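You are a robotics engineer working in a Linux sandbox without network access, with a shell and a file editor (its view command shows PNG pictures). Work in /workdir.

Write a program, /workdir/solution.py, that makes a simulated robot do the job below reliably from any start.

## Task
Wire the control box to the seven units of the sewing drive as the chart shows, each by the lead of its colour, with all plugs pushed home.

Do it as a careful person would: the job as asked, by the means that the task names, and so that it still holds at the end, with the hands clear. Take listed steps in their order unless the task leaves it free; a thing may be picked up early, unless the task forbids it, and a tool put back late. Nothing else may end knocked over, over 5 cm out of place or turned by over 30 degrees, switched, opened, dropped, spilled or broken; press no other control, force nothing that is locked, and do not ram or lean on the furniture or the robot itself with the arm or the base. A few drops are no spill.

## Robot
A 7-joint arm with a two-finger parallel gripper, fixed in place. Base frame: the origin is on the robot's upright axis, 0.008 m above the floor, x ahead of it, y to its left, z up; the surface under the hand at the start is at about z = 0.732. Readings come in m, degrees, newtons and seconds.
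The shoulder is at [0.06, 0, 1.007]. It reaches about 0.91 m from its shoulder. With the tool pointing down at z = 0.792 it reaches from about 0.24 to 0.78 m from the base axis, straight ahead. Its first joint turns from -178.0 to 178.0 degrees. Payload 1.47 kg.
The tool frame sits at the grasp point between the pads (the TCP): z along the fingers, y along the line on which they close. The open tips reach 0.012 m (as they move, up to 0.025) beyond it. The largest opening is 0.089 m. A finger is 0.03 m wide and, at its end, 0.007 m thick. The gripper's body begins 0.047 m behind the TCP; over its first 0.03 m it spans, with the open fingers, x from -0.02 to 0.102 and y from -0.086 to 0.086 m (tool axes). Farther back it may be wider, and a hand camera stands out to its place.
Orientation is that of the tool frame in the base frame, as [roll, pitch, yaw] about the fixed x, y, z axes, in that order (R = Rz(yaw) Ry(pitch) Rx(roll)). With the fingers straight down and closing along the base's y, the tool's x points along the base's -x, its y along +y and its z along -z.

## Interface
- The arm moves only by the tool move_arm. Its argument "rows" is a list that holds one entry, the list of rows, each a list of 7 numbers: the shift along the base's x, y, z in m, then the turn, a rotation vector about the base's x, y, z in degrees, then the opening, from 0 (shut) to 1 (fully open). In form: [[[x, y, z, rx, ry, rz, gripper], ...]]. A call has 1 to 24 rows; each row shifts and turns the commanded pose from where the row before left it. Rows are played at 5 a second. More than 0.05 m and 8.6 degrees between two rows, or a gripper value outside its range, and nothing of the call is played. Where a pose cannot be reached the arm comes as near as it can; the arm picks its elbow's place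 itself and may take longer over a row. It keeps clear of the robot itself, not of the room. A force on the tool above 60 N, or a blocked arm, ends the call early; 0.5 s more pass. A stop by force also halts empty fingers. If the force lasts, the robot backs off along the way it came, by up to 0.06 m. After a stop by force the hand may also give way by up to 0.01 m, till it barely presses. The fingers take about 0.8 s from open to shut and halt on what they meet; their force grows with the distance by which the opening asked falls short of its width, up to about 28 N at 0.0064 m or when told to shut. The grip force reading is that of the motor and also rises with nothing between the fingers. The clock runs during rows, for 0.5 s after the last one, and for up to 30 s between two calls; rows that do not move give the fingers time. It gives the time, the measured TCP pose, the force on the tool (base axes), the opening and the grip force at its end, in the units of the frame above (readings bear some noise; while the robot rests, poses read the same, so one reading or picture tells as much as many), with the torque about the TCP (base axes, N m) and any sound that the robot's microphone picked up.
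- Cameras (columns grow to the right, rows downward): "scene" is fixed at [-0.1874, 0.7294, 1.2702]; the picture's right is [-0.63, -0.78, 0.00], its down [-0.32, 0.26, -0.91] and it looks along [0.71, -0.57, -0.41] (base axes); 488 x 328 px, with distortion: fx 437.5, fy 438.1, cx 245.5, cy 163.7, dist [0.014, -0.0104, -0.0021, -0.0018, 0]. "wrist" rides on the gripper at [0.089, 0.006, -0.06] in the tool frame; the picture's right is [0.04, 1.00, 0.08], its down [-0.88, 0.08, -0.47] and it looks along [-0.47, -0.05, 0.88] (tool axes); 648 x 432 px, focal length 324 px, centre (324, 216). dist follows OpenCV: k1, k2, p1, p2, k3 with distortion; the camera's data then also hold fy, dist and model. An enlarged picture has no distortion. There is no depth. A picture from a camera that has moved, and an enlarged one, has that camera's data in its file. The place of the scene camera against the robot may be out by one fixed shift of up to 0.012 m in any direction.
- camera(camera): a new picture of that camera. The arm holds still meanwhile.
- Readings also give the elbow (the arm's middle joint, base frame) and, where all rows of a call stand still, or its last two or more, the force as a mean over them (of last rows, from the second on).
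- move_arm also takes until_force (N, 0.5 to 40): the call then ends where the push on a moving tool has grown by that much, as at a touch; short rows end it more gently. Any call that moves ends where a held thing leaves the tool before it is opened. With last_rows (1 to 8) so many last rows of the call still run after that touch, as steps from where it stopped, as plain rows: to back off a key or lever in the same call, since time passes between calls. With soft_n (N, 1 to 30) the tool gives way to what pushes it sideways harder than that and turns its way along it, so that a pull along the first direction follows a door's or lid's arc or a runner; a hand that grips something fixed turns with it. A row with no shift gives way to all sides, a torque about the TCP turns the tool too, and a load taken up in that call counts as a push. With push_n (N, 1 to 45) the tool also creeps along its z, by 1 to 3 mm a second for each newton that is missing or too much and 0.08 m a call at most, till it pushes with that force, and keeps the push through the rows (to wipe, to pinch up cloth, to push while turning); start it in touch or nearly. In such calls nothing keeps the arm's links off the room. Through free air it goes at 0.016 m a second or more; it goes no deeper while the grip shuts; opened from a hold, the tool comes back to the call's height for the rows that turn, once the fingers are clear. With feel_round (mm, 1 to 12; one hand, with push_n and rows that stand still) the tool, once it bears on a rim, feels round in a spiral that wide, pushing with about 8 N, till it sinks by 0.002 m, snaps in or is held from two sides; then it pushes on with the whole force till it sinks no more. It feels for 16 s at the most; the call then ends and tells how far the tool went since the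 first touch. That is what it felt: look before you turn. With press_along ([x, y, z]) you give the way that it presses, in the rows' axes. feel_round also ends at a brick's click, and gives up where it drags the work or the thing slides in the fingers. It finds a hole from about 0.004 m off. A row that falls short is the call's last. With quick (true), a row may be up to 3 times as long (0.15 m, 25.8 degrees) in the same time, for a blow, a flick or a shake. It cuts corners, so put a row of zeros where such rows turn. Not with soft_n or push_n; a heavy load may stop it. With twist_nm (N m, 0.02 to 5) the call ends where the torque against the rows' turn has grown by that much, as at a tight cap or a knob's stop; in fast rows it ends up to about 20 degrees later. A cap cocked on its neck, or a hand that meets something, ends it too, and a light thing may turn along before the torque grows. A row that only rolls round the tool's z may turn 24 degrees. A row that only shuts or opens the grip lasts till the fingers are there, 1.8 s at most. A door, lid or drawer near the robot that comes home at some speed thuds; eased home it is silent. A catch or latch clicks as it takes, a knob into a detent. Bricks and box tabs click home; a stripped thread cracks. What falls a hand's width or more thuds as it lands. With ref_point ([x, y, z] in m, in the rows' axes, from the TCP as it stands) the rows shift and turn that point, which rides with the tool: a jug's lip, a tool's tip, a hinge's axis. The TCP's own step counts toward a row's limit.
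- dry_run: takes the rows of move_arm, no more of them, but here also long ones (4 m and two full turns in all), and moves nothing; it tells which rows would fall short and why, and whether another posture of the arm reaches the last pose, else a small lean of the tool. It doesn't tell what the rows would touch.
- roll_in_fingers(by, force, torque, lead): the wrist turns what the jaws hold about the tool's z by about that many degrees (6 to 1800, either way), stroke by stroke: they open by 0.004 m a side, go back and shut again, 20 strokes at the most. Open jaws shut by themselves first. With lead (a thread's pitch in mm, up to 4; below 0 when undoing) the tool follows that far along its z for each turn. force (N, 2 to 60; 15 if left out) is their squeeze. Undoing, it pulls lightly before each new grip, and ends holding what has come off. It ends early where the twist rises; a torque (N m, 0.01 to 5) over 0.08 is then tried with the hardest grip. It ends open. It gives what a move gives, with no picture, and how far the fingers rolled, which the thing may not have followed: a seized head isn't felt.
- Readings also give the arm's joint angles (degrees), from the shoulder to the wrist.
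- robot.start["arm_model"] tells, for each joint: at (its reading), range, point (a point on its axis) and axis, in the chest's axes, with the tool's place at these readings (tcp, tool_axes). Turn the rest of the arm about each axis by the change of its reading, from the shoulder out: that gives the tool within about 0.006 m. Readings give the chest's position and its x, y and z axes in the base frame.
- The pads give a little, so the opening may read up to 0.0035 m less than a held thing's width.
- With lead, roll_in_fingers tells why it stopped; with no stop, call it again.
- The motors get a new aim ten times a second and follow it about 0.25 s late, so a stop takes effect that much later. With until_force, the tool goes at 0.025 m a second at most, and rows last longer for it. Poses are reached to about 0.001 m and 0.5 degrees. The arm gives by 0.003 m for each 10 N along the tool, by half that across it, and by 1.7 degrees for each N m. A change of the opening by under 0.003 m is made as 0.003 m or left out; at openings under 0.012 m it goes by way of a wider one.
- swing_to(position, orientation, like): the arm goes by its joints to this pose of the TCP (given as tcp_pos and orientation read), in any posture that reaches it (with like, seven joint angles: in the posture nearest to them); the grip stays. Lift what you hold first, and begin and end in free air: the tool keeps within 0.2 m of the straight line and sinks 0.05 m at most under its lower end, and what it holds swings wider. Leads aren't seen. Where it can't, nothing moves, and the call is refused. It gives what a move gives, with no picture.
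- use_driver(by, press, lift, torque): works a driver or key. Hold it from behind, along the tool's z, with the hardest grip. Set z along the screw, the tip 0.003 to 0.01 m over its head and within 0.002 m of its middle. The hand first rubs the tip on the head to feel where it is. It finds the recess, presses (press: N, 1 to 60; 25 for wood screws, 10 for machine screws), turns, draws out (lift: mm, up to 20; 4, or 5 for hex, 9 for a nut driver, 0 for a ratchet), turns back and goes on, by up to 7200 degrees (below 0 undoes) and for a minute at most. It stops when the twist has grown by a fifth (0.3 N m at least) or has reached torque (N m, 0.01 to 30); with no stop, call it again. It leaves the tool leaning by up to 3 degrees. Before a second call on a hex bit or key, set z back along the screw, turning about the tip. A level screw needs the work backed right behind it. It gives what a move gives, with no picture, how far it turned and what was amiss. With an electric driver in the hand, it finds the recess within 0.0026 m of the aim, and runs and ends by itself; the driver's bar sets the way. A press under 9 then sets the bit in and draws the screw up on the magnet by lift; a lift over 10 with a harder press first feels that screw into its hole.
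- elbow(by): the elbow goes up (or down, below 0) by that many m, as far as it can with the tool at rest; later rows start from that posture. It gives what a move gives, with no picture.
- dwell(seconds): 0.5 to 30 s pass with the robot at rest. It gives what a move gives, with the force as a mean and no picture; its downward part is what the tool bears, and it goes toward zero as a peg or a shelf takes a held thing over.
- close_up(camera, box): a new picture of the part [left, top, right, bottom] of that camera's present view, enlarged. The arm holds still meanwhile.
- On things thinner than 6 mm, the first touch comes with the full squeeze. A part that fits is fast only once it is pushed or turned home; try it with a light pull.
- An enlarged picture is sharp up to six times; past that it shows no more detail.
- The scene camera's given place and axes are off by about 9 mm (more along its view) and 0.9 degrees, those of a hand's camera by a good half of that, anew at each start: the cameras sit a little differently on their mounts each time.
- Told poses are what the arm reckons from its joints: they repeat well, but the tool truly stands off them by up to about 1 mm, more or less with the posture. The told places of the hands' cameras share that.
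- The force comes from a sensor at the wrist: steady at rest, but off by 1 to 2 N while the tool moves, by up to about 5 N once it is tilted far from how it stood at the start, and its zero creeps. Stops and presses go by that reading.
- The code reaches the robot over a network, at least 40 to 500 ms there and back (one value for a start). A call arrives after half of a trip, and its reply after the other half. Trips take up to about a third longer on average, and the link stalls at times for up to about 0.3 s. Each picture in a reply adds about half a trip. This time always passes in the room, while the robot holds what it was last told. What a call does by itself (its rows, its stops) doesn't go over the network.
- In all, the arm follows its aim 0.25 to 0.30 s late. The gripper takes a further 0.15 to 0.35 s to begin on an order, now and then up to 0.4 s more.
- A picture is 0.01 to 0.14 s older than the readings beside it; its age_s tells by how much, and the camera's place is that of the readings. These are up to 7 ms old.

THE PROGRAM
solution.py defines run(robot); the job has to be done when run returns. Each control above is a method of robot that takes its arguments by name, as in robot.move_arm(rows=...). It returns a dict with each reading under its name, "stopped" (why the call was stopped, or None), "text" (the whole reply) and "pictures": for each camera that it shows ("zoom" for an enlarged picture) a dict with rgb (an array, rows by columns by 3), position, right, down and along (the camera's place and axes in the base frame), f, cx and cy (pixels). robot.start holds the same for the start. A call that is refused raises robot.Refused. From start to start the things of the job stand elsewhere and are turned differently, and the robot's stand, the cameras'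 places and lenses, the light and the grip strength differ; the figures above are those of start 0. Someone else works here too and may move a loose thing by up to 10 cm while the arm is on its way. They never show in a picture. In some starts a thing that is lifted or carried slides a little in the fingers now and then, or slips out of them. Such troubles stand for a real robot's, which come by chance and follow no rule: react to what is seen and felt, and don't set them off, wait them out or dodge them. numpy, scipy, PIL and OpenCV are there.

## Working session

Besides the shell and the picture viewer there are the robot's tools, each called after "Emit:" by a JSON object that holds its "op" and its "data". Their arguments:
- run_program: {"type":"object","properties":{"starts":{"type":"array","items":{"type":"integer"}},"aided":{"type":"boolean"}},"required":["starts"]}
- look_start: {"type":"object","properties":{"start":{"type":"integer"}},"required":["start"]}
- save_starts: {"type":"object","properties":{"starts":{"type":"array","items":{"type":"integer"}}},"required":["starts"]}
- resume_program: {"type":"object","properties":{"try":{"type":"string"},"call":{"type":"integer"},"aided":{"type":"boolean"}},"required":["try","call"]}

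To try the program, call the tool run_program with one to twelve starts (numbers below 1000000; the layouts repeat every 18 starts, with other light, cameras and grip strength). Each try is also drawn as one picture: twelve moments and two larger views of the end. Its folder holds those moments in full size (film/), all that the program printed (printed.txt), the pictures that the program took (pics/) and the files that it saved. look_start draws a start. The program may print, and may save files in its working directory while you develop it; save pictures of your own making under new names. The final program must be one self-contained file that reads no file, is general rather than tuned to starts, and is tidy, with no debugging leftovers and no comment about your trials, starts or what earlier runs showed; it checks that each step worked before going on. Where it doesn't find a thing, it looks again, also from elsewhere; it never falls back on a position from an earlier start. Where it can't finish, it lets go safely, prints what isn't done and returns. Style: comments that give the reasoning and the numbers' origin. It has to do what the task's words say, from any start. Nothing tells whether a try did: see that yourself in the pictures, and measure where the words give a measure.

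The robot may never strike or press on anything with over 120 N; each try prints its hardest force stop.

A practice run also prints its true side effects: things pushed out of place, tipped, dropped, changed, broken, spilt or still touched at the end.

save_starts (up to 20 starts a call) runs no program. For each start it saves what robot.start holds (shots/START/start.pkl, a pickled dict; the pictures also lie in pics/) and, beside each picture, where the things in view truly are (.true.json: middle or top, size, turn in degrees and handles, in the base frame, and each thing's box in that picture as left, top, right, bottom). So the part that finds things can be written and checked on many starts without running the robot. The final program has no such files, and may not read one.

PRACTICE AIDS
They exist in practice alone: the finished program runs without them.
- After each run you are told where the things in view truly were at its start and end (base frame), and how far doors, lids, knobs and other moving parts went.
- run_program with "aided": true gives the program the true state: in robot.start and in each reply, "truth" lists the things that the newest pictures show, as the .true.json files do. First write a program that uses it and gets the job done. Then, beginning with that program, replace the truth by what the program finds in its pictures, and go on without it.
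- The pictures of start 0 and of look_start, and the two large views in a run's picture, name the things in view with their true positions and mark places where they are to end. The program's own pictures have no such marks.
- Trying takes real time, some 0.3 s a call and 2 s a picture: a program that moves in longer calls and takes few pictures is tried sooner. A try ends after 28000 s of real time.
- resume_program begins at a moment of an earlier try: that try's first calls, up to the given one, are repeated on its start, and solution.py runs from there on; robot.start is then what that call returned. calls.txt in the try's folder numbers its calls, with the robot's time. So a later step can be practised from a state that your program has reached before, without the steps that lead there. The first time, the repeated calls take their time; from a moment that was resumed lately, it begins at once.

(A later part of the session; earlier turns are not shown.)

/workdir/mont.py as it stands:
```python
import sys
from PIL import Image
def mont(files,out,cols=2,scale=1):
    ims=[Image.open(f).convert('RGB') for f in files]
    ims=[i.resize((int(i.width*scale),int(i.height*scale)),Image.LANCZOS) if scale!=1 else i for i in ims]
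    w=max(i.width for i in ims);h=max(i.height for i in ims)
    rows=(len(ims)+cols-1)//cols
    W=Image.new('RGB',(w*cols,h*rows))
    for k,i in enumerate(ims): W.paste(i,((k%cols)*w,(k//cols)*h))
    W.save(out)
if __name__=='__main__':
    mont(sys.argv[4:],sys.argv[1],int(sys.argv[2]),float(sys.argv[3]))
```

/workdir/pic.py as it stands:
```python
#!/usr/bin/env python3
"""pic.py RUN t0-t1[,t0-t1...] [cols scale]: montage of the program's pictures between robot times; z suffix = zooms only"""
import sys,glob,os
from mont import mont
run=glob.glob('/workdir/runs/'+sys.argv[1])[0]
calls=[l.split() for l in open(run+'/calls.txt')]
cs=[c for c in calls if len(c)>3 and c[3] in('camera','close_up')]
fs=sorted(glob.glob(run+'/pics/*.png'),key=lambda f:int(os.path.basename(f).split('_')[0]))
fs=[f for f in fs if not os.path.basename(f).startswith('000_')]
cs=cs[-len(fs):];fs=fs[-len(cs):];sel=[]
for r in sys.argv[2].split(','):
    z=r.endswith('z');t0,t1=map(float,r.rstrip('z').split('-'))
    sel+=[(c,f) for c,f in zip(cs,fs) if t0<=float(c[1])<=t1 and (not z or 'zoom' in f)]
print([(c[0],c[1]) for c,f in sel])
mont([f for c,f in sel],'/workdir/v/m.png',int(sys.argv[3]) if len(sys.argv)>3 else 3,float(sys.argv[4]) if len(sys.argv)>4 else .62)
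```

View /workdir/v/m.png

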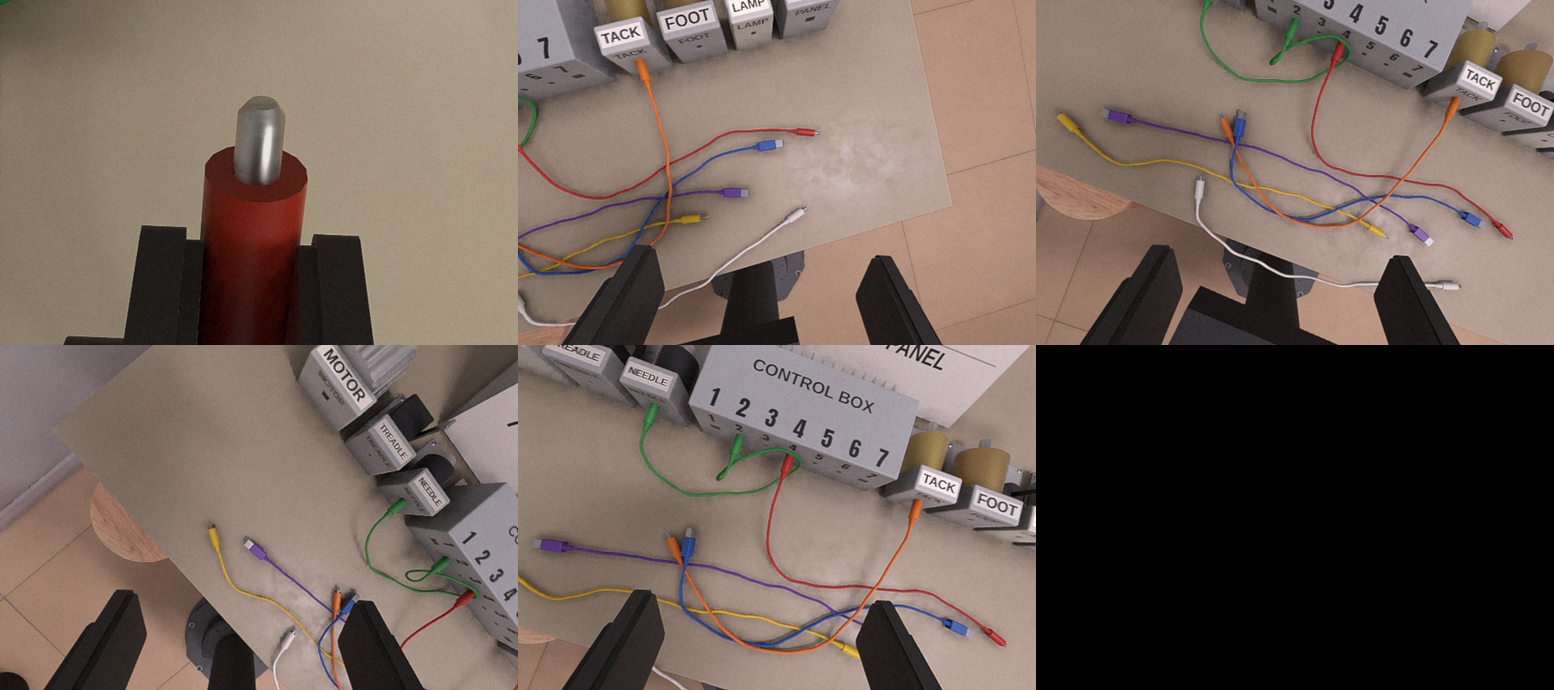

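```bash
cd /workdir && cat src/e_leads.py; grep -n "class Socket" -A22 src/d_survey.py
```

```text
# The plugs as close pictures measure them. The body: length, width and height.
BODIES = {"flat": (0.0255, 0.0142, 0.0115), "jack": (0.028, 0.0114, 0.0114), "barrel": (0.028, 0.0114, 0.0114)}
# The pin: length, width and height, then the width and height of its tip, to which it tapers over the length NOSE.
PINS = {"flat": (0.0126, 0.0114, 0.0072, 0.0103, 0.003), "jack": (0.0131, 0.0033, 0.0033, 0.002, 0.002), "barrel": (0.0087, 0.0052, 0.0052, 0.0031, 0.0031)}
NOSE = 0.0021


class Plug:
    """A plug that lies loose: the middle of its body, and the bearing that its pin points to.

    A twist in the cord can hold a flat plug rolled on to a corner or on to its narrow side.
    """

    def __init__(self, colour, kind, size, roll=0):
        self.colour, self.kind, self.size, self.roll = colour, kind, size, roll
        self.length, self.width, self.height = size * np.abs(turn((1, 0, 0), roll)) @ BODIES[kind]
        self.pin = size * PINS[kind][0]

    def at(self, middle, pointing, score=0.0):
        plug = Plug(self.colour, self.kind, self.size, self.roll)
        plug.middle, plug.pointing, plug.score = middle, pointing, score
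        plug.ahead, plug.across = heading(pointing), heading(pointing + 90)
        plug.shoulder = middle + plug.ahead * 0.014 * self.size
        return plug

    def laid_flat(self):
        return Plug(self.colour, self.kind, self.size).at(self.middle, self.pointing, self.score)


class Palette:
    """What the colours look like in this room."""

    def __init__(self, bench, views):
        self.hues, self.grey = dict(HUES), 0.0
        tints = [self.tint(view, bench)[0] for view in views]
        face = bench.at(np.linspace(-0.1, 0.1, 30)[None], 0, np.array([[0.015], [0.025]]))
        samples = np.concatenate([view.sample(face, np.dstack([t.real, t.imag]))[view.shows(face, 2)] for view, t in zip(views, tints)])
        self.grey = complex(*np.median(samples, 0))
        vivid = np.concatenate([t[(np.abs(t) > 0.55) & self.tint(view, bench)[2]] for view, t in zip(views, tints)])
        hues = np.degrees(np.angle(vivid))
        for _ in range(4):
            nearest = self.nearest(hues)
            for k, (name, hue) in enumerate(self.hues.items()):
                if np.sum(nearest == k) > 50:
                    self.hues[name] = hue + float(np.median(wrap(hues[nearest == k] - hue)))

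    def nearest(self, hues):
        table = np.abs(wrap(np.arange(360.0)[:, None] - list(self.hues.values()))).argmin(1)
        return table[np.round(hues).astype(int) % 360]

    @staticmethod
    def tint(view, bench):
        """Saturation and hue as one complex number, the picture divided by the bench's colour, and where the bench is."""
        pixels = np.stack(np.meshgrid(*(np.arange(n) + 0.5 for n in view.size)), -1)
        left, out, _ = np.moveaxis(bench.locate(view.on_plane(pixels, bench.origin)), -1, 0)
        rgb = cv2.GaussianBlur(view.rgb.astype(np.float32), (0, 0), 0.7) + 1.0
        top = (out > 0) & (out < bench.depth) & (np.abs(left) < 0.6) & (view.ray(pixels)[..., 2] < 0)
        usual = np.percentile(rgb[top].max(1), 70) if top.any() else 255.0
        top &= rgb.max(2) > 0.4 * usual   # the fingers are black
        scaled = rgb / (np.median(rgb[top], 0) if top.any() else usual)
        hue, saturation, value = np.moveaxis(cv2.cvtColor(scaled.astype(np.float32), cv2.COLOR_RGB2HSV), -1, 0)
        return (saturation * np.clip(value / 0.15 - 1.6, 0, 1) * np.exp(1j * np.radians(hue))).astype(np.complex64), scaled, top


class Scene:
    """A picture of the bench, sorted into one map for each lead's colour."""

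    def __init__(self, view, bench, palette):
        self.view, self.bench = view, bench
        self.scale = view.f / np.linalg.norm(view.on_plane(view.size / 2, bench.origin) - view.place)   # pixels a metre
        tint, scaled, self.top = palette.tint(view, bench)
        # Gloss, metal and the grey housings all lie between the bench's colour and grey.
        paler = np.clip((tint * np.conj(palette.grey)).real / max(abs(palette.grey) ** 2, 1e-6), 0, 1) * palette.grey
        vivid = np.clip((np.abs(tint - paler) - 0.13) / 0.22, 0, 1).astype(np.float32)
        nearest = palette.nearest(np.degrees(np.angle(tint)))
        self.maps = {name: vivid * (nearest == k) for k, name in enumerate(palette.hues)}
        self.vivid = vivid
        self.hidden = cv2.dilate(cv2.morphologyEx((scaled.max(2) < 0.36).astype(np.float32), cv2.MORPH_OPEN, disc(0.004 * self.scale)), disc(2))
        # White stands out best in blue. It is judged against the bench close by, which has glare and shadows.
        light = np.log(scaled[..., 2]).astype(np.float32)
        bare = cv2.erode((self.top & (vivid < 0.2)).astype(np.float32), disc(2))
        small, weight = (cv2.resize(image, None, fx=500 / self.scale, fy=500 / self.scale, interpolation=cv2.INTER_AREA) for image in (light * bare, bare))
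        round_about = cv2.GaussianBlur(small, (0, 0), 8) / (cv2.GaussianBlur(weight, (0, 0), 8) + 1e-4)
        ground = cv2.medianBlur(np.clip((small + (1 - weight) * round_about) * 100 + 150, 0, 255).astype(np.uint8), 21)
        ground = cv2.resize(cv2.GaussianBlur(ground.astype(np.float32), (0, 0), 2), tuple(view.size)) / 100 - 1.5
        self.maps["white"] = np.clip((light - ground) / 0.2, -0.6, 2.0) * (1 - vivid) * (1 - self.hidden)

    def fit(self, plug, turns, alongs, asides, gap=0.0008):
        """The plug, turned and shifted by those of the given amounts that lay its outline best on the edges of its colour."""
        colour, kind, middle, length, width, height = plug.colour, plug.kind, plug.middle, plug.length, plug.width, plug.height
        pointings, along, aside = (a.ravel() for a in np.meshgrid(plug.pointing + np.array(turns), alongs, asides, indexing="ij"))
        ahead = heading(pointings)
        across = np.cross(UP, ahead)
        middles = middle + along[:, None] * ahead + aside[:, None] * across
        # Seen aslant, the body covers more of the bench.
        slant = (middle - self.view.place) / (self.view.place - middle)[2]
        half_length = length / 2 + 0.4 * height * np.abs(ahead @ slant)
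        square = kind == "flat" and plug.roll % 90 == 0
        half_width = width / 2 + height / 2 * np.abs(across @ slant) if square else width / 2 * np.hypot(1, across @ slant)
        # Outline points: shares of the half length and width, metres to add to them, the outward normal.
        outline = [(x, y, 0, 0, 0, y) for x in np.linspace(-0.8, 0.8, 6) for y in (-1, 1)]
        outline += [(x, y * 0.75, 0, 0, x, 0) for x in (-1, 1, 1) for y in (-1, 1)]
        outline += [(-1, 0, -back, y * half, 0, y) for back, half in ((0.003, 0.0034), (0.007, 0.0028), (0.012, 0.0023)) for y in (-1, 1)]
        x, y, more_x, more_y, normal_x, normal_y = np.array(outline).T
        x, y = x * half_length[:, None] + more_x, y * half_width[:, None] + more_y
        gap = max(gap, 1.3 / self.scale)
        inner, outer = (self.view.sample(middles[:, None] + (x + way * gap * normal_x)[..., None] * ahead[:, None]
                                         + (y + way * gap * normal_y)[..., None] * across[:, None], self.maps[colour]) for way in (-1, 1))
        steps = 1.25 * (inner - outer) / np.sqrt(0.56 + (inner - outer) ** 2)
        # A cord can match one flank, but not both.
        scores = steps.mean(1) - 0.4 * np.abs(steps[:, 0:12:2].mean(1) - steps[:, 1:12:2].mean(1))
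        if colour == "white":
            scores -= self.view.sample(middles[:, None] + np.linspace(-0.01, 0.01, 5)[:, None] * ahead[:, None], self.vivid).mean(1)
        best = scores.argmax()
        return plug.at(middles[best], float(pointings[best]), float(scores[best]))

    def plugs(self, colour, kind):
        """The plugs of a colour that lie on the bench, the plainest first."""
        # Blurred by 3.5 mm, a body keeps nine tenths of its colour and a cord less than half.
        blurred = cv2.GaussianBlur(np.minimum(self.maps[colour], 1.0), (0, 0), 0.0035 * self.scale)
        if colour == "white":   # in glare it is no lighter than the bench, only lighter than its own shadow
            blurred = 1.2 * blurred - cv2.GaussianBlur(blurred, (0, 0), 0.005 * self.scale) + 0.42 - self.vivid
        peaks = (blurred == cv2.dilate(blurred, np.ones((int(0.008 * self.scale) | 1,) * 2))) & (blurred > 0.5)
        rows, columns = np.nonzero(peaks)
        places = self.view.on_plane(np.stack([columns, rows], 1) + 0.5, self.bench.at(0, 0, 0.006))
        left, out, _ = self.bench.locate(places).T
        usable = np.flatnonzero((out > 0) & (out < self.bench.depth + 0.012) & (np.abs(left) < 0.62))
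        found, tried = [], []
        for k in usable[np.argsort(-blurred[rows, columns][usable])]:
            if len(tried) < 40 and all(np.linalg.norm(places[k] - other) > 0.008 for other in tried):
                tried.append(places[k])
                for roll in (0, 20, 90) if kind == "flat" else (0,):
                    plug = Plug(colour, kind, self.bench.size, roll).at(places[k], 0.0)
                    plug = self.fit(plug, np.arange(0, 360, 10), np.linspace(-0.009, 0.009, 7), np.linspace(-0.002, 0.002, 5), 0.0016)
                    if plug.score > 0.25:
                        steps = np.linspace(-1, 1, 5)
                        plug = self.fit(plug, np.concatenate([6 * steps, 180 + 6 * steps]), np.linspace(-0.007, 0.007, 15), 0.001 * steps, 0.001)
                        found.append(self.fit(plug, 2 * steps, 0.0007 * steps, 0.0004 * steps))
        kept = []
        for plug in sorted(found, key=lambda plug: -plug.score):
            spine = plug.middle + np.linspace(-0.022, 0.018, 12)[None, :, None] * plug.ahead
            whole = self.view.shows(spine, 0.006 * self.scale).all() and self.view.sample(spine, self.hidden).max() < 0.5
            if whole and all(np.linalg.norm(plug.middle - other.middle) > 0.016 for other in kept):
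                kept.append(plug)
        return kept


class Layout:
    """Where the leads lie: a map of the bench for each colour, at a millimetre a pixel."""

    HALF = 0.65

    def __init__(self, bench):
        self.bench = bench
        self.grid = bench.at(np.arange(-self.HALF, self.HALF, 0.001)[None], np.arange(0.0, bench.depth + 0.01, 0.001)[:, None], 0.003)
        self.maps = {colour: np.zeros(self.grid.shape[:2], np.float32) for colour in (*HUES, "white")}
        self.detail, self.bodies = np.zeros(self.grid.shape[:2]), {}

    def add(self, scene, newer=False):
        view = scene.view
        detail = view.shows(self.grid, 3) * (view.sample(self.grid, scene.hidden) < 0.5) / np.linalg.norm(self.grid - view.place, axis=2)
        better = detail > (0 if newer else self.detail)
        self.detail[better] = detail[better]
        for colour, layer in self.maps.items():
            seen = view.sample(self.grid, scene.maps[colour].astype(np.float32))
            if colour == "white":   # a white cord has darker bench on both sides, a patch of glare has not
                seen = 1.5 * cv2.morphologyEx(cv2.GaussianBlur(seen, (0, 0), 0.8), cv2.MORPH_TOPHAT, disc(8)) - 0.45
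                seen -= cv2.dilate(view.sample(self.grid, scene.vivid), disc(2))
            seen[int(self.bench.depth * 1000) - 2:] = 0   # the floor
            layer[better] = np.clip(seen, 0, 1)[better]
            # The thick parts are plugs. Their pins have no colour, so each is lengthened by a pin at both ends.
            self.bodies[colour] = cv2.morphologyEx((layer > 0.5).astype(np.uint8), cv2.MORPH_OPEN, disc(4))
            for contour in cv2.findContours(self.bodies[colour], cv2.RETR_EXTERNAL, cv2.CHAIN_APPROX_SIMPLE)[0]:
                centre, sides, angle = cv2.minAreaRect(contour)
                if max(sides) > 18:
                    corners = cv2.boxPoints((centre, [side + 22 if side == max(sides) else side / 2 for side in sides], angle))
                    cv2.fillConvexPoly(self.bodies[colour], corners.round().astype(np.int32), 1)

    def cells(self, points):
        left, out, _ = np.moveaxis(self.bench.locate(points), -1, 0)
        return (np.clip(np.round(out * 1000), 0, self.grid.shape[0] - 1).astype(int),
                np.clip(np.round((left + self.HALF) * 1000), 0, self.grid.shape[1] - 1).astype(int))

    def taken(self, but=None):
        """Where anything lies, but for the lead of one colour."""
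        return (sum(layer for colour, layer in self.maps.items() if colour != but) > 0.5).astype(np.uint8)

    def room(self, but=None):
        """The distance from each place to the nearest lead."""
        return cv2.distanceTransform(1 - cv2.morphologyEx(self.taken(but), cv2.MORPH_OPEN, np.ones((2, 2))), cv2.DIST_L2, 3) * 0.001

    def far_end(self, colour, start):
        """Where a lead is last seen, going along it from near `start`, and its bearing there. None if it is not seen."""
        seen = cv2.morphologyEx((self.maps[colour] > 0.5).astype(np.uint8), cv2.MORPH_OPEN, np.ones((2, 2)))
        _, pieces = cv2.connectedComponents(seen)
        points = self.grid[::2, ::2][((seen > 0) & (np.bincount(pieces.ravel())[pieces] > 60))[::2, ::2]]
        if len(points) < 40:
            return None
        # Jumps of up to 7 cm bridge other leads that lie along it, but cost more than keeping to the cord.
        gaps = np.linalg.norm(points[:, None] - points, axis=2)
        ways = dijkstra(gaps ** 1.2 * (gaps < 0.07), indices=np.linalg.norm(points - start, axis=1).argmin())
        end = points[np.where(np.isfinite(ways), ways, 0).argmax()]
        return end, bearing(end - points[np.linalg.norm(points - end, axis=1) < 0.03].mean(0))

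    def follow(self, plug):
        """Points 5 mm apart along a plug's cord, each with its bearing toward the plug and whether it is seen.

        Many paths grow side by side. They gain on the cord, lose on the bare bench and in bends, and pass free under other leads.
        """
        own, other = (cv2.GaussianBlur(layer.astype(np.float32), (0, 0), 1.2) for layer in (self.maps[plug.colour], self.taken(plug.colour)))
        gain = np.maximum(1.5 * own, 0.5 * np.maximum(other, self.detail == 0)) - 0.5
        gain[0] = -0.1   # this row stands for all that is behind the faces
        paths = (plug.middle - plug.ahead * (plug.length / 2 + 0.008))[None, None]
        ways, totals, turns = np.array([plug.pointing + 180]), np.zeros(1), np.arange(-32, 33, 8)
        best_total, best = 0.0, paths[0]
        for _ in range(80):
            parents = np.repeat(np.arange(len(ways)), len(turns))
            ways = (ways[:, None] + turns).ravel()
            ends = paths[parents, -1] + 0.005 * heading(ways)
            totals = (totals[:, None] - 0.6 * (turns / 32) ** 2).ravel() + gain[self.cells(ends)]
            order = np.argsort(-totals)
            _, distinct = np.unique(np.round(np.column_stack([ends[:, :2] / 0.003, ways / 16]))[order], axis=0, return_index=True)
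            kept = order[np.sort(distinct)[:200]]
            paths, ways, totals = np.concatenate([paths[parents[kept]], ends[kept, None]], 1), ways[kept], totals[kept]
            if totals[0] > best_total:
                best_total, best = totals[0], paths[0]
        return [(best[k], bearing(best[max(k - 2, 0)] - best[k + 2]), own[self.cells(best[k])] > 0.4) for k in range(1, len(best) - 2)]
6:class Socket:
7-    def __init__(self, name, place, colour, kind, outward):
8-        self.name, self.place, self.colour, self.kind = name, place, colour, kind
9-        self.outward = outward   # 1 to the left of the arm's shoulder, -1 to its right
10-        self.mate, self.filled, self.tugged, self.half_in = None, False, False, None
11-        self.misses = self.waits = self.wrong_grips = 0
12-
13-
14-class Bench:
15-    """The row of sockets. Bench coordinates run from port 4: to the left, out from the faces, up from the top."""
16-
17-    def __init__(self, ports, others=()):
18-        ends = others if len(others) > 1 else ports
19-        self.left = unit((ends[0] - ends[-1]) * (1, 1, 0))
20-        self.inward = np.cross(self.left, UP)
21-        self.facing = bearing(self.inward)
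22-        # Housings and plugs vary in size together. Their measures are given for ports 34.4 mm apart.
23-        self.size = float(np.clip(np.linalg.norm(ports[0] - ports[-1]) / (6 * 0.0344), 0.93, 1.07))
24-        self.socket_height = 0.0435 * self.size
25-        self.origin = ports.mean(0) - UP * self.socket_height
26-        self.basis = np.stack([self.left, -self.inward, UP])
27-        self.depth = 0.25   # out to the front edge, till that has been seen
28-        self.plugged = []   # how far to the left the sockets are that have a plug in
```

```bash
cd /workdir && awk '/^===== 1347.6/{f=1} /^===== 1554.3/{f=0} /^===== 2230.9/{f=1} /^===== 2448.6/{f=0} f' runs/025_start25/log.txt | grep -v '^    \|^stock\|^seated\|^truth\|^profile' | cut -c1-150; for k in 19 25 26 27; do grep 'stopped' runs/025_start$k/log.txt | grep -v 'changed b' | cut -c1-250; done
```

```text
===== 1347.6 the unit for port 1 blue
close blue [([-0.0254, 0.0268, 0.006], 89, 0.9, 90)]
plan 19 True None 58
by cord [-0.0836, 0.1024, 0.0022] [-0.1667, 0.1106, 0.0] [-0.1365, 0.1246, 0.006] 60.0 0.0015 0.0256
take 0 0 False height 0.0006 width 0.0 wanted 0.0075
close blue [([-0.0271, 0.027, 0.006], 88, 0.87, 90)]
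plan 19 True None 63
by cord [-0.0979, 0.0795, 0.0022] [-0.0801, 0.1612, 0.0] [-0.1282, 0.1391, 0.006] 51.9977 0.0278 0.0854
take 0 0 False height 0.0007 width 0.0 wanted 0.0075
close blue [([-0.027, 0.027, 0.006], 88, 0.88, 90)]
plan 19 True None 63
by body 92.0 0 -0.008 [0.046, 0.1351, 0.006] 20.0 0.0215
take 0 -24 False height 0.0003 width 0.0116 wanted 0.0116
close blue [([0.0448, 0.1243, 0.006], 121, 0.83, 0)]
plan 19 False (19, 0, 0) 0
take 19 0 False height 0.0008 width 0.0116 wanted 0.0143
close blue [([0.0452, 0.1243, 0.006], 121, 0.89, 0)]
plan 19 True (19, 0, 0) 0
take 0 -28 False height 0.0009 width 0.0 wanted 0.016
close blue []
close blue []
close blue [([0.0674, 0.0837, 0.006], 102, 0.85, 0)]
plan 19 True (19, 0, 104) 6
by cord [0.0228, 0.0732, 0.0022] [0.1791, 0.089, 0.0] [0.1623, 0.1393, 0.006] -60.0 0.0191 0.0012
spread 0.0044
spread 0.0047
take 0 0 False height 0.0044 width 0.0032 wanted 0.0075
close blue []
close blue [([0.2565, 0.1692, 0.006], 94, 0.59, 90)]
UNSEATED port 4
===== 2230.9 port 1 blue
close blue [([-0.2314, 0.1633, 0.006], -79, 1.0, 90)]
plan 7 True (7, 0, 80) 0
by body 37.0 2 0.014 [-0.3196, 0.1455, 0.006] 0.0 0.0246
take 0 0 False height 0.0007 width 0.0116 wanted 0.0116
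close blue [([-0.3205, 0.1455, 0.006], -81, 0.99, 90)]
plan 7 True (7, 0, 0) 0
take 0 28 False height -0.0001 width 0.0139 wanted 0.016
tipped 0.0008 0.0116 0.0143
close blue [([-0.3204, 0.1455, 0.006], -81, 0.99, 90)]
plan 7 True (7, 0, 0) 0
take 0 -28 False height -0.0001 width 0.0139 wanted 0.016
tipped 0.0006 0.0116 0.0143
close blue [([-0.3199, 0.1459, 0.006], -81, 0.98, 90)]
plan 7 True (7, 0, 0) 0
by body 0 0 0.0 [-0.3265, 0.1854, 0.006] -20.0 0.0271
take 0 0 False height 0.001 width 0.0116 wanted 0.0116
close blue [([-0.327, 0.1847, 0.006], -101, 0.99, 90)]
plan 7 True (7, 0, 0) 0
take 0 28 False height -0.0 width 0.0136 wanted 0.016
tipped 0.0011 0.0116 0.0143
close blue [([-0.326, 0.1847, 0.006], -99, 0.97, 90)]
plan 7 True (7, 0, 0) 0
take 0 -28 False height -0.0001 width 0.0136 wanted 0.016
tipped 0.0008 0.0116 0.0143
close blue [([-0.3253, 0.1845, 0.006], -98, 0.98, 90)]
UNSEATED port 4
    mv 866.2 [0.5842, 0.2587, 0.8098] [-179.8, -6.3, -6.7] F [-2.9, 1.1, -0.6] M [0.01, 0.03, 0.01] w 0.0 [44, 31, -19, 106, 10, 40, 28]  stopped in row 2: the held thing left the tool; th 
    mv 545.6 [0.583, 0.1789, 0.8109] [-179.8, -6.8, 3.4] F [-0.7, 0.9, 0.1] M [-0.15, -0.09, -0.02] w 0.0 [27, 24, -8, 115, 2, 34, 14]  stopped in row 2: the held thing left the tool; th 
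    mv 2216.8 [0.5868, 0.1777, 0.8145] [180.0, -4.4, 3.7] F [-0.4, -0.2, 0.2] M [0.03, -0.06, -0.01] w 0.0 [9, 25, 10, 112, -9, 39, 21]  stopped in row 2: the held thing left the tool; th 
    mv 115.2 [0.1561, 0.5242, 0.7689] [-179.9, -6.8, 173.8] F [0.0, 0.0, 0.1] M [-0.03, 0.01, 0.0] w 0.0175 [75, 29, 3, 113, 8, 39, -103]  stopped in row 2: the held thing left the tool; th 
    mv 240.2 [0.4226, 0.0825, 0.799] [-179.8, -0.1, 79.1] F [0.4, 0.1, -0.7] M [-0.03, 0.07, -0.03] w 0.0052 [14, 0, -1, 149, 0, 31, -67] {'until_force': 8} stopped in row 2: the held thing left the tool; th 
    mv 973.9 [0.4587, -0.0156, 0.7701] [-180.0, -6.9, 42.0] F [0.2, 0.2, -0.1] M [-0.03, 0.03, 0.0] w 0.022 [12, 8, -14, 148, 19, 21, -62]  stopped in row 2: the held thing left the tool; th 
```

```bash
cd /workdir && grep -v '^    \|^stock\|^seated\|^truth\|^profile' runs/025_start30/log.txt | grep -B4 -A7 'plan .* True' | cut -c1-150; awk '/^===== 2230.9/{f=1} /^===== 2448.6/{f=0} f' runs/025_start25/log.txt | grep -B9 -A13 -m1 'take 0 28' | cut -c1-200
```

```text
held purple [-2.28, 0.17, 1.0] 2.0 0.7234
RESULT port 7 purple True
===== 531.3 the unit for port 7 purple
close purple [([-0.2532, 0.1023, 0.006], -113, 0.96, 90)]
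plan 7 True (7, 0, 0) 0
take 0 28 False height 0.0003 width 0.014 wanted 0.016
tipped 0.0011 0.0112 0.0138
close purple [([-0.2535, 0.1031, 0.006], -114, 0.99, 90)]
plan 7 True (7, 0, 0) 0
take 0 28 False height 0.0002 width 0.0144 wanted 0.016
tipped 0.001 0.0112 0.0138
close purple [([-0.2558, 0.1046, 0.006], -115, 0.99, 90)]
plan 7 True (7, 0, 0) 0
by cord [-0.2145, 0.0857, 0.0022] [-0.0093, 0.1196, 0.0] [-0.2243, 0.1601, 0.006] 60.0 0.03 0.0012
take 0 0 False height 0.0011 width 0.0028 wanted 0.0075
close purple []
close purple []
close purple [([-0.2782, 0.1844, 0.006], -68, 0.96, 0)]
plan 7 True (7, 0, 0) 0
take 0 28 False height 0.0002 width 0.016 wanted 0.016
close purple [([-0.2797, 0.1774, 0.006], -73, 1.0, 0)]
plan 7 False (7, 0, 0) 0
take 7 0 False height 0.0012 width 0.0144 wanted 0.0138
plug in the unit for port 7 purple [0.0206, 0.0, 0.0248] 7 0.0
held purple [-0.24, 0.24, -0.5] 1.5 0.6776
RESULT the unit for port 7 purple True
close blue [([-0.3205, 0.1455, 0.006], -81, 0.99, 90)]
plan 7 True (7, 0, 0) 0
    mv 2268.5 [0.4682, -0.1549, 0.8385] [-152.1, 0.0, -76.8] F [0.0, 0.7, 0.4] M [-0.11, 0.03, -0.05] w 0.0224 [-13, -1, -8, 148, 59, 18, 1]   
    mv 2269.5 [0.4682, -0.1543, 0.8077] [-152.1, 0.0, -76.8] F [0.3, 0.3, 0.4] M [-0.05, 0.05, -0.03] w 0.0224 [-13, 5, -7, 146, 72, 16, -11]   
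    mv 2272.3 [0.4882, -0.149, 0.7686] [-152.1, 0.0, -76.8] F [-0.2, 1.0, 1.6] M [-0.06, 0.05, -0.03] w 0.0224 [-13, 15, -5, 140, 87, 15, -24] {'until_force': 3} stopped in row 3: the force on the too
    mv 2273.7 [0.4883, -0.1491, 0.7689] [-152.1, 0.0, -76.8] F [0.7, 0.4, 1.5] M [-0.08, 0.03, -0.03] w 0.0189 [-13, 15, -5, 140, 87, 15, -24]   
    mv 2274.8 [0.4888, -0.1493, 0.7678] [-152.1, 0.0, -76.8] F [-0.3, 0.8, 1.6] M [-0.06, 0.05, -0.04] w 0.0184 [-13, 15, -5, 140, 87, 15, -24] {'until_force': 3} stopped in row 2: the force on the to
    mv 2275.8 [0.489, -0.1495, 0.7678] [-152.1, 0.0, -76.8] F [-0.1, 0.4, 0.7] M [-0.05, 0.04, -0.02] w 0.0184 [-13, 15, -5, 140, 87, 15, -24]   
    mv 2277.4 [0.4897, -0.1493, 0.7687] [-152.0, -0.1, -76.8] F [1.1, 1.1, 3.0] M [-0.09, -0.03, -0.06] w 0.0139 [-13, 15, -5, 140, 87, 15, -24]   
take 0 28 False height -0.0001 width 0.0139 wanted 0.016
    mv 2278.4 [0.4894, -0.1495, 0.7737] [-152.1, 0.0, -76.8] F [0.1, 0.4, 0.2] M [-0.06, 0.02, -0.03] w 0.0136 [-13, 14, -5, 140, 85, 15, -22]   
    mv 2280.1 [0.5016, -0.1471, 0.7727] [-179.9, -0.1, -76.9] F [-0.4, 0.0, 0.0] M [0.0, -0.06, -0.01] w 0.0136 [9, 21, -27, 129, 17, 33, 46]   
    mv 2281.1 [0.5021, -0.1471, 0.7727] [-179.8, -0.1, -76.9] F [-0.4, -0.6, 0.4] M [0.07, -0.1, 0.0] w 0.0136 [9, 21, -27, 129, 17, 33, 46] {'until_force': 3} stopped in row 1: the force on the tool 
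    mv 2282.6 [0.5019, -0.147, 0.7728] [-179.9, 0.1, -76.8] F [-0.5, 0.1, 0.3] M [-0.02, -0.08, 0.0] w 0.0151 [9, 21, -27, 129, 17, 34, 46]   
    mv 2284.2 [0.4992, -0.1383, 0.768] [-180.0, -7.0, -76.9] F [-0.5, 0.1, 0.3] M [-0.01, -0.07, 0.0] w 0.0151 [17, 20, -31, 134, 9, 26, 56]   
    mv 2285.3 [0.4998, -0.1379, 0.7654] [-180.0, -7.0, -76.9] F [-0.4, 0.2, 0.9] M [0.02, -0.07, 0.0] w 0.0151 [17, 21, -31, 134, 10, 26, 56] {'until_force': 3} stopped in row 2: the force on the tool
    mv 2287.0 [0.4998, -0.1379, 0.7654] [-180.0, -7.0, -76.9] F [-0.5, 0.0, 0.4] M [0.01, -0.07, 0.0] w 0.0116 [17, 21, -31, 134, 10, 26, 56]   
tipped 0.0008 0.0116 0.0143
    mv 2288.4 [0.4998, -0.138, 0.7654] [-180.0, -7.0, -76.9] F [-0.5, 0.0, 0.4] M [-0.01, -0.08, 0.0] w 0.0245 [17, 21, -31, 134, 10, 26, 56]   
    mv 2290.4 [0.4997, -0.1379, 0.7957] [-180.0, -7.0, -76.9] F [-0.5, 0.2, 0.6] M [-0.03, -0.09, 0.0] w 0.0245 [19, 16, -34, 134, 5, 30, 59] {'until_force': 5}  
    mv 2294.3 [0.5, -0.1384, 0.8726] [-180.0, -7.0, -76.9] F [-0.3, 0.0, 0.2] M [0.0, -0.06, -0.01] w 0.0245 [22, 4, -38, 130, -5, 43, 65] {'until_force': 5}  
    mv 2295.5 [0.4936, -0.1126, 0.8728] [179.9, 0.0, -76.9] F [-0.2, -0.2, 0.3] M [0.02, -0.03, 0.0] w 0.0196 [22, 4, -36, 130, 3, 47, 60]   
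    swing 2297.1 [0.4939, -0.1121, 0.8733] [179.9, -0.1, -76.9] F [-0.6, -0.1, 0.5] M [0.01, -0.09, -0.01] w 0.0196 [-6, 3, -8, 130, 0, 47, 62]   
```

```bash
cd /workdir && python3 pic.py 025_start25 1335-1352,1440-1480z,2220-2270 4 0.6
```

```text
[('930', '1341.8'), ('932', '1345.1'), ('934', '1347.7'), ('981', '1450.6'), ('993', '1470.7'), ('994', '1471.2'), ('1546', '2225.9'), ('1548', '2228.5'), ('1550', '2231.0'), ('1552', '2239.3'), ('1565', '2266.3')]
```

View /workdir/v/m.png

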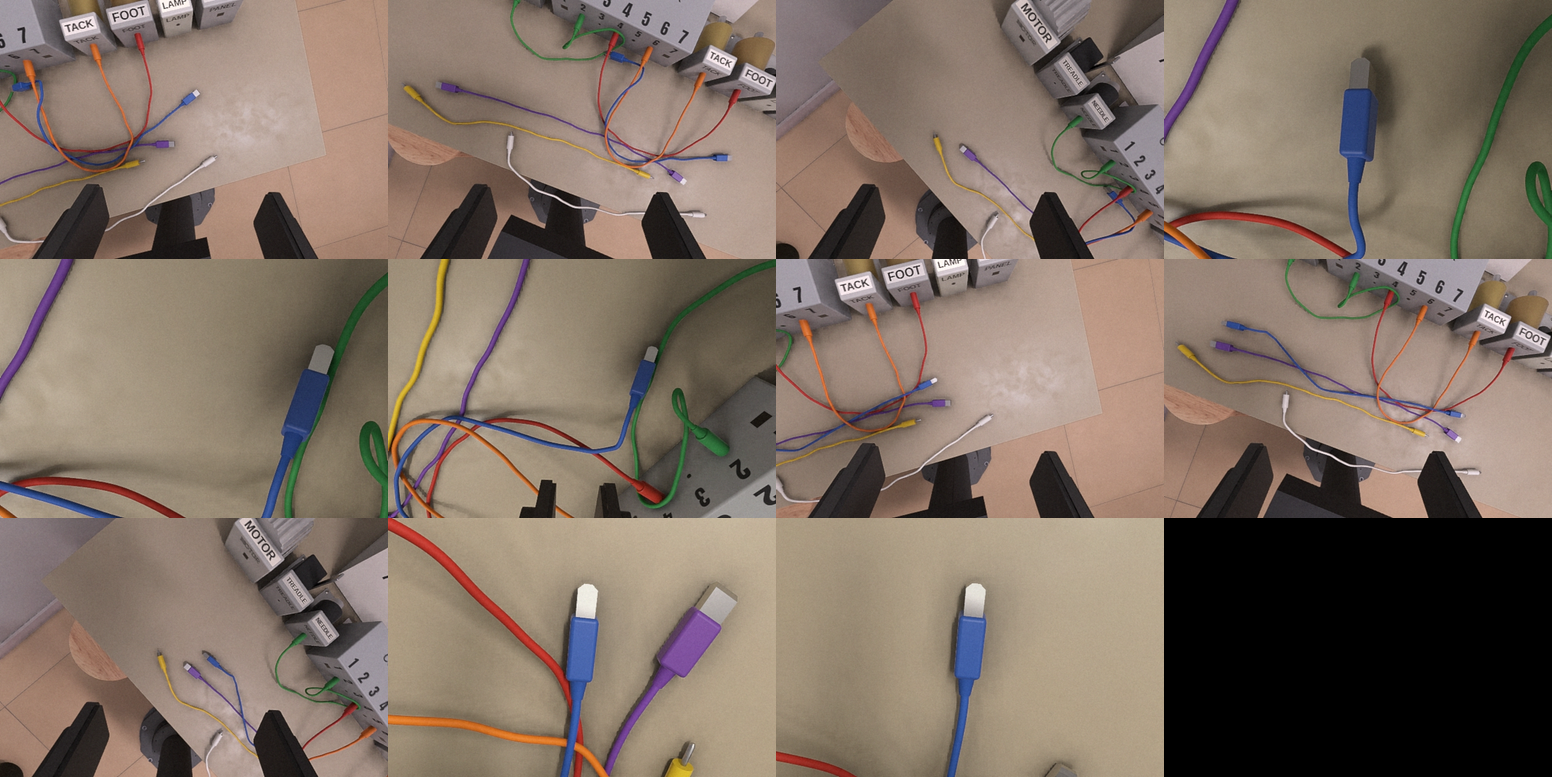

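```bash
cd /workdir && grep -n -B3 -A26 'TURN' src_v3/*.py | cut -d- -f3- | cut -c1-190 | head -90; for d in runs/019_* runs/020_* runs/021_* runs/022_*; do if grep -q '^TURN' $d/log.txt; then echo $d; grep -v '^    \|^stock\|^seated\|^truth\|^profile' $d/log.txt | grep -B2 -A3 '^TURN' | cut -c1-110 | head -50; fi; done | head -120
```

```text
            lasts = [grasp for grasp in lasts if grasp.possible(self.arm)]
            if first.possible(self.arm) and lasts and first.clutter(self.layout, plug.colour) < 50:
                socket.rolls += 1
src_v3/h_job.py:264:                log("TURN")  # DEV
                self.hand.take(first)
                if self.arm.width > 0.009:
                    self.hand.roll_over(lasts[-1 if self.hand.holds(plug.height) else 0])
                else:
                    self.hand.let_go(first.opening, -first.way_in)
                return plug.middle, plug.pointing
        return None

    def station_for(self, socket):
        """The socket itself or, if it is out of reach for a grip taken on the bench, a free one of its kind."""
        return next((s for s in (socket, socket.mate, *self.sockets)
                     if s.kind == socket.kind and not s.filled and pitch_for(self.arm, self.bench, s)), None)

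    def wire(self, plug, socket):
        """One attempt at a socket: free the plug if need be, pick it up and plug it in. Returns whether it is home."""
        station = self.station_for(socket)
        if station is None:
            return False
        least = pitch_for(self.arm, self.bench, station)
        seen, fumbled = self.look_closely(socket, plug.middle, plug.pointing), False
        if seen is None and plug.score > 0:
            self.mistaken.append(plug)
        elif seen is None:
            moved = self.move_by_cord(plug, socket)
            seen = moved and self.look_closely(socket, *moved)
        for attempt in range(6):
runs/022_start0
close purple [([-0.0287, 0.1426, 0.006], 0, 0.99, 'E')]
plan 7 True (7, 0, 24) 2
TURN
take 0 28 False height 0.0002 width 0.0 wanted 0.016
close purple [([-0.0256, 0.1432, 0.006], -4, 1.0, '')]
plan 7 False (7, 0, 0) 0
runs/022_start15
close blue [([0.1348, 0.1585, 0.006], 142, 0.62, 'E')]
plan 7 True (7, 0, 0) 0
TURN
take 0 28 False height -0.0003 width 0.0137 wanted 0.016
close blue [([0.1372, 0.1574, 0.006], 143, 0.99, 'E')]
plan 7 True (7, 0, 0) 0
TURN
take 0 -28 False height 0.0009 width 0.014 wanted 0.016
close blue [([0.1335, 0.1602, 0.006], 147, 0.98, 'E')]
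plan 7 True (7, 0, 0) 0
TURN
take 0 28 False height 0.0008 width 0.014 wanted 0.016
close blue [([0.1355, 0.1624, 0.006], 146, 0.99, 'E')]
plan 7 True (7, 0, 0) 0
TURN
take 0 -28 False height 0.0006 width 0.014 wanted 0.016
close blue [([0.1318, 0.166, 0.006], 149, 0.99, 'E')]
===== 1095.3 port 1 blue
close blue [([0.1313, 0.1661, 0.006], 149, 0.97, 'E')]
plan 7 True (7, 0, 0) 0
TURN
take 0 28 False height -0.0006 width 0.014 wanted 0.016
close blue [([0.1324, 0.1667, 0.006], 149, 0.99, 'E')]
plan 7 True (7, 0, 0) 0
TURN
take 0 -28 False height 0.0006 width 0.014 wanted 0.016
close blue [([0.1274, 0.1697, 0.006], 151, 0.97, 'E')]
plan 7 True (7, 0, 0) 0
TURN
take 0 28 False height -0.0004 width 0.014 wanted 0.016
close blue [([0.1298, 0.1695, 0.006], 150, 1.0, 'E')]
plan 7 True (7, 0, 0) 0
TURN
take 0 -28 False height 0.0005 width 0.0137 wanted 0.016
close blue [([0.1252, 0.1724, 0.006], 152, 0.99, 'E')]
plan 7 True (7, 0, 0) 0
TURN
take 0 28 False height -0.0005 width 0.014 wanted 0.016
close blue [([0.1274, 0.1736, 0.006], 151, 0.99, 'E')]
plan 7 True (7, 0, 0) 0
TURN
take 0 -28 False height 0.0006 width 0.014 wanted 0.016
close blue [([0.1222, 0.1753, 0.006], 153, 0.98, 'E')]
===== 1299.1 the unit for port 5 white
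--
close blue [([0.1227, 0.1755, 0.006], 153, 0.99, 'E')]
plan 7 True (7, 0, 0) 0
TURN
take 0 28 False height -0.0004 width 0.014 wanted 0.016
close blue [([0.1241, 0.1756, 0.006], 153, 1.0, 'E')]
```

```bash
cd /workdir && sed -n 250,263p src_v3/h_job.py; grep -A14 'def roll_over' src_v3/g_hand.py; grep -m1 -A22 '^TURN' runs/022_start15/log.txt | cut -c1-170; grep -n -B12 -A14 -i 'def turn\|def lay_flat\|def roll' src_v2/h_job.py | cut -c1-190 | sed -n 12,34p; cat resume.txt resume_body.py resume_tail.py
```

```text
                    for name, layer in self.layout.maps.items() if name != plug.colour)
        return int(np.sum(other > 0.5))

    def turn_over(self, plug, socket):
        """Roll a flat plug from its narrow side on to a wide one. Returns where it lies, or None if there is no room.

        Fingers that close on it aslant mostly tip it over. If they take it as it stands, they lay it down
        leaning the other way. The twist in the cord may roll it back, so each try goes the other way round.
        """
        for back, way in ((0, (-1) ** socket.rolls), (180, -(-1) ** socket.rolls)):
            first, *lasts = (Grasp(self.bench, plug.middle, plug.pointing + back, 0.016, 0, roll * way) for roll in (28, -46, -35, 0))
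            lasts = [grasp for grasp in lasts if grasp.possible(self.arm)]
            if first.possible(self.arm) and lasts and first.clutter(self.layout, plug.colour) < 50:
                socket.rolls += 1
    def roll_over(self, last):
        """Roll what is held about its own axis into the attitude of another grasp, and let it tip off the fingers."""
        arm = self.arm
        arm.shift(UP * 0.02, until_force=8)
        arm.move(last.place + UP * 0.02, last.side, last.lean)
        arm.zero_force()
        arm.move(last.place + UP * 0.001, until_force=3)
        self.let_go(last.opening, -last.way_in)

    def put_back(self, hold):
        """Draw the plug back from the faces and lay it down."""
        arm = self.arm
        left, out, _ = self.bench.locate(arm.aim)
        if out < 0.07:
            arm.shift(-self.bench.inward * 0.03, until_force=30)
TURN
    mv 956.1 [0.4175, 0.2737, 0.8462] [-151.8, 0.1, 143.9] F [-0.1, -0.6, -0.5] M [0.02, 0.0, -0.02] w 0.0231 [24, 28, 19, 101, -14, 81, -95]   
    mv 957.4 [0.4177, 0.2738, 0.8157] [-151.8, 0.1, 143.8] F [-0.4, -0.5, -0.6] M [0.01, -0.04, -0.01] w 0.0231 [25, 30, 19, 102, -15, 78, -94]   
    mv 960.4 [0.4056, 0.2569, 0.7762] [-151.8, 0.0, 143.8] F [-0.6, -0.8, 0.5] M [0.05, -0.01, -0.02] w 0.0231 [24, 31, 18, 108, -16, 70, -93] {'until_force': 3} stopped 
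    mv 962.1 [0.4055, 0.2569, 0.7762] [-151.8, 0.1, 143.8] F [-0.4, -0.7, -0.6] M [0.03, -0.04, -0.01] w 0.0179 [24, 31, 18, 108, -16, 70, -93]   
    mv 963.4 [0.4056, 0.2571, 0.775] [-151.8, 0.0, 143.8] F [-0.4, -0.9, 0.1] M [0.04, -0.03, -0.01] w 0.0179 [24, 31, 18, 108, -16, 70, -93] {'until_force': 3} stopped i
    mv 964.6 [0.4056, 0.2571, 0.775] [-151.8, 0.1, 143.8] F [-0.3, -0.9, -0.3] M [0.05, -0.02, -0.02] w 0.0179 [24, 31, 18, 108, -16, 70, -93]   
    mv 966.3 [0.4055, 0.257, 0.7759] [-151.7, 0.1, 143.8] F [-1.0, -1.7, 2.2] M [-0.02, -0.03, -0.03] w 0.0137 [24, 31, 18, 108, -16, 71, -93]   
take 0 28 False height -0.0003 width 0.0137 wanted 0.016
    mv 968.1 [0.4053, 0.2569, 0.7955] [-151.9, 0.0, 143.8] F [-0.3, -0.8, -0.6] M [0.05, -0.03, -0.03] w 0.0137 [23, 29, 19, 108, -15, 73, -94] {'until_force': 8}  
    mv 970.2 [0.3978, 0.2456, 0.7909] [-179.8, -0.1, 143.9] F [-0.3, -0.6, -0.7] M [0.08, -0.05, 0.0] w 0.0137 [14, 10, 22, 139, -7, 32, -103]   
    mv 971.9 [0.3972, 0.2459, 0.7798] [-179.8, -0.1, 143.9] F [-0.8, -0.4, 0.5] M [0.06, -0.05, 0.0] w 0.0137 [14, 11, 21, 140, -8, 30, -102] {'until_force': 3} stopped i
    mv 973.6 [0.3973, 0.2458, 0.7798] [-179.8, -0.1, 143.9] F [-0.3, -0.6, -0.5] M [0.07, -0.06, 0.0] w 0.0237 [14, 11, 21, 140, -8, 30, -102]   
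    mv 975.8 [0.3974, 0.2463, 0.8102] [-179.8, -0.1, 143.9] F [-0.3, -0.8, -0.6] M [0.1, -0.06, 0.0] w 0.0237 [13, 6, 23, 139, -4, 35, -105] {'until_force': 5}  
    mv 979.7 [0.3973, 0.246, 0.8806] [-179.8, -0.1, 143.9] F [-0.4, -0.7, -0.7] M [0.08, -0.07, 0.0] w 0.0237 [13, -3, 23, 135, 2, 48, -109] {'until_force': 5}  
    mv 981.6 [0.4255, 0.2247, 0.881] [179.8, 0.1, 143.9] F [-0.9, -0.8, -0.5] M [0.09, -0.12, 0.0] w 0.0204 [11, -1, 21, 133, 0, 48, -113]   
close blue [([0.1372, 0.1574, 0.006], 143, 0.99, 'E')]
plan 7 True (7, 0, 0) 0
TURN
    mv 984.5 [0.3792, 0.2197, 0.8466] [152.1, 0.0, 145.0] F [-0.4, -0.3, -0.6] M [0.06, -0.08, -0.01] w 0.0237 [32, -12, 7, 160, 61, 10, -164]   
    mv 987.0 [0.3786, 0.2203, 0.8161] [152.1, 0.1, 145.1] F [-0.5, -0.5, -0.6] M [0.09, -0.1, 0.0] w 0.0237 [101, -14, -68, 165, 21, -6, -136]   
    mv 990.0 [0.3911, 0.2382, 0.7774] [152.1, 0.1, 145.1] F [-1.0, -1.1, 0.7] M [0.08, -0.08, 0.0] w 0.0237 [148, -19, -114, 160, 22, -15, -138] {'until_force': 3} stoppe
    mv 991.7 [0.391, 0.2382, 0.7774] [152.0, 0.1, 145.1] F [-0.5, -0.5, -0.6] M [0.08, -0.09, 0.0] w 0.0185 [148, -19, -114, 160, 22, -16, -138]   
214-
215:    def turn_over(self, plug, socket):
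216-        """Roll a flat plug from its narrow side on to a wide one. Returns where it lies, or None if there is no room.
217-
218-        The fingers take it cocked one way and lay it down leaning the other way, as far as their knuckles allow.
219-        If the twist in the cord rolls it back, the next try goes the other way round.
220-        """
221-        for back, way in ((0, 1), (180, -1)):
222-            first, last = (Grasp(self.bench, plug.middle, plug.pointing + back, 0.016, 0, roll * way * (-1) ** socket.rolls) for roll in (28, -46))
223-            if first.possible(self.arm) and last.possible(self.arm) and first.clutter(self.layout, plug.colour) < 30:
224-                socket.rolls += 1
225-                self.hand.take(first)
226-                if self.arm.width > 0.009:
227-                    self.hand.roll_over(last)
228-                else:
229-                    self.hand.let_go(first.opening, -first.way_in)
022_start15 870
job.next_step(job.overview())
for name in ('port 1',):
    s=next(s for s in job.sockets if s.name==name)
    job.take_stock(job.overview())
    if s.filled:
        p=Plug(s.colour,s.kind,bench.size).at(s.place-bench.inward*0.014*bench.size,bench.facing)
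        log('reseat ->',job.hand.reseat(p,s))
job.take_stock(job.overview())
def run(robot):
    import pickle, glob, json
    RUN, T = open('/workdir/resume.txt').read().split()[:2]
    def conv(o):
        if isinstance(o,list): return [conv(a) for a in o]
        if isinstance(o,dict):
            d={k:conv(a) for k,a in o.items() if k!='__c'}
            if '__c' in o:
                x=object.__new__(globals()[o['__c']]);x.__dict__.update(d);return x
            return d
        return o
    f=min(glob.glob(f'/workdir/runs/{RUN}/stock*.pkl'),key=lambda f:abs(int(f[-10:-4])-float(T)))
    views,bench,pal,S=conv(pickle.load(open(f,'rb')))
    st=pickle.load(open(sorted(glob.glob('/workdir/shots/*/start.pkl'))[0],'rb'))
    now=dict(robot.move_arm(rows=[[[0]*6+[1]]]));now['pictures']=robot.camera(camera='wrist')['pictures'];now['arm_model']=st['arm_model']
    robot.start.update(now)
    job=Job(robot);arm=job.arm
    arm.side=bearing(arm.place)+wrap(arm.side-bearing(arm.place));arm.note_pose()
    v=views[0];arm.fix=np.concatenate([v.told_axes.T@(v.place-v.told_place),Rotation.from_matrix(v.told_axes.T@v.axes).as_rotvec()])
    job.bench,job.palette=bench,pal
    job.sockets=[Socket(n,p,c,k,np.sign((p-arm.shoulder)@bench.left)) for n,p,c,k,fl in S]
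    for s,x in zip(job.sockets,S): s.filled=x[4]
    for a,b in zip(job.sockets[::2],job.sockets[1::2]): a.mate,b.mate=b,a
    job.hand=Hand(arm,bench);job.prepare=lambda:None
    exec(open('/workdir/resume_body.py').read(),{**globals(),**locals()})
```

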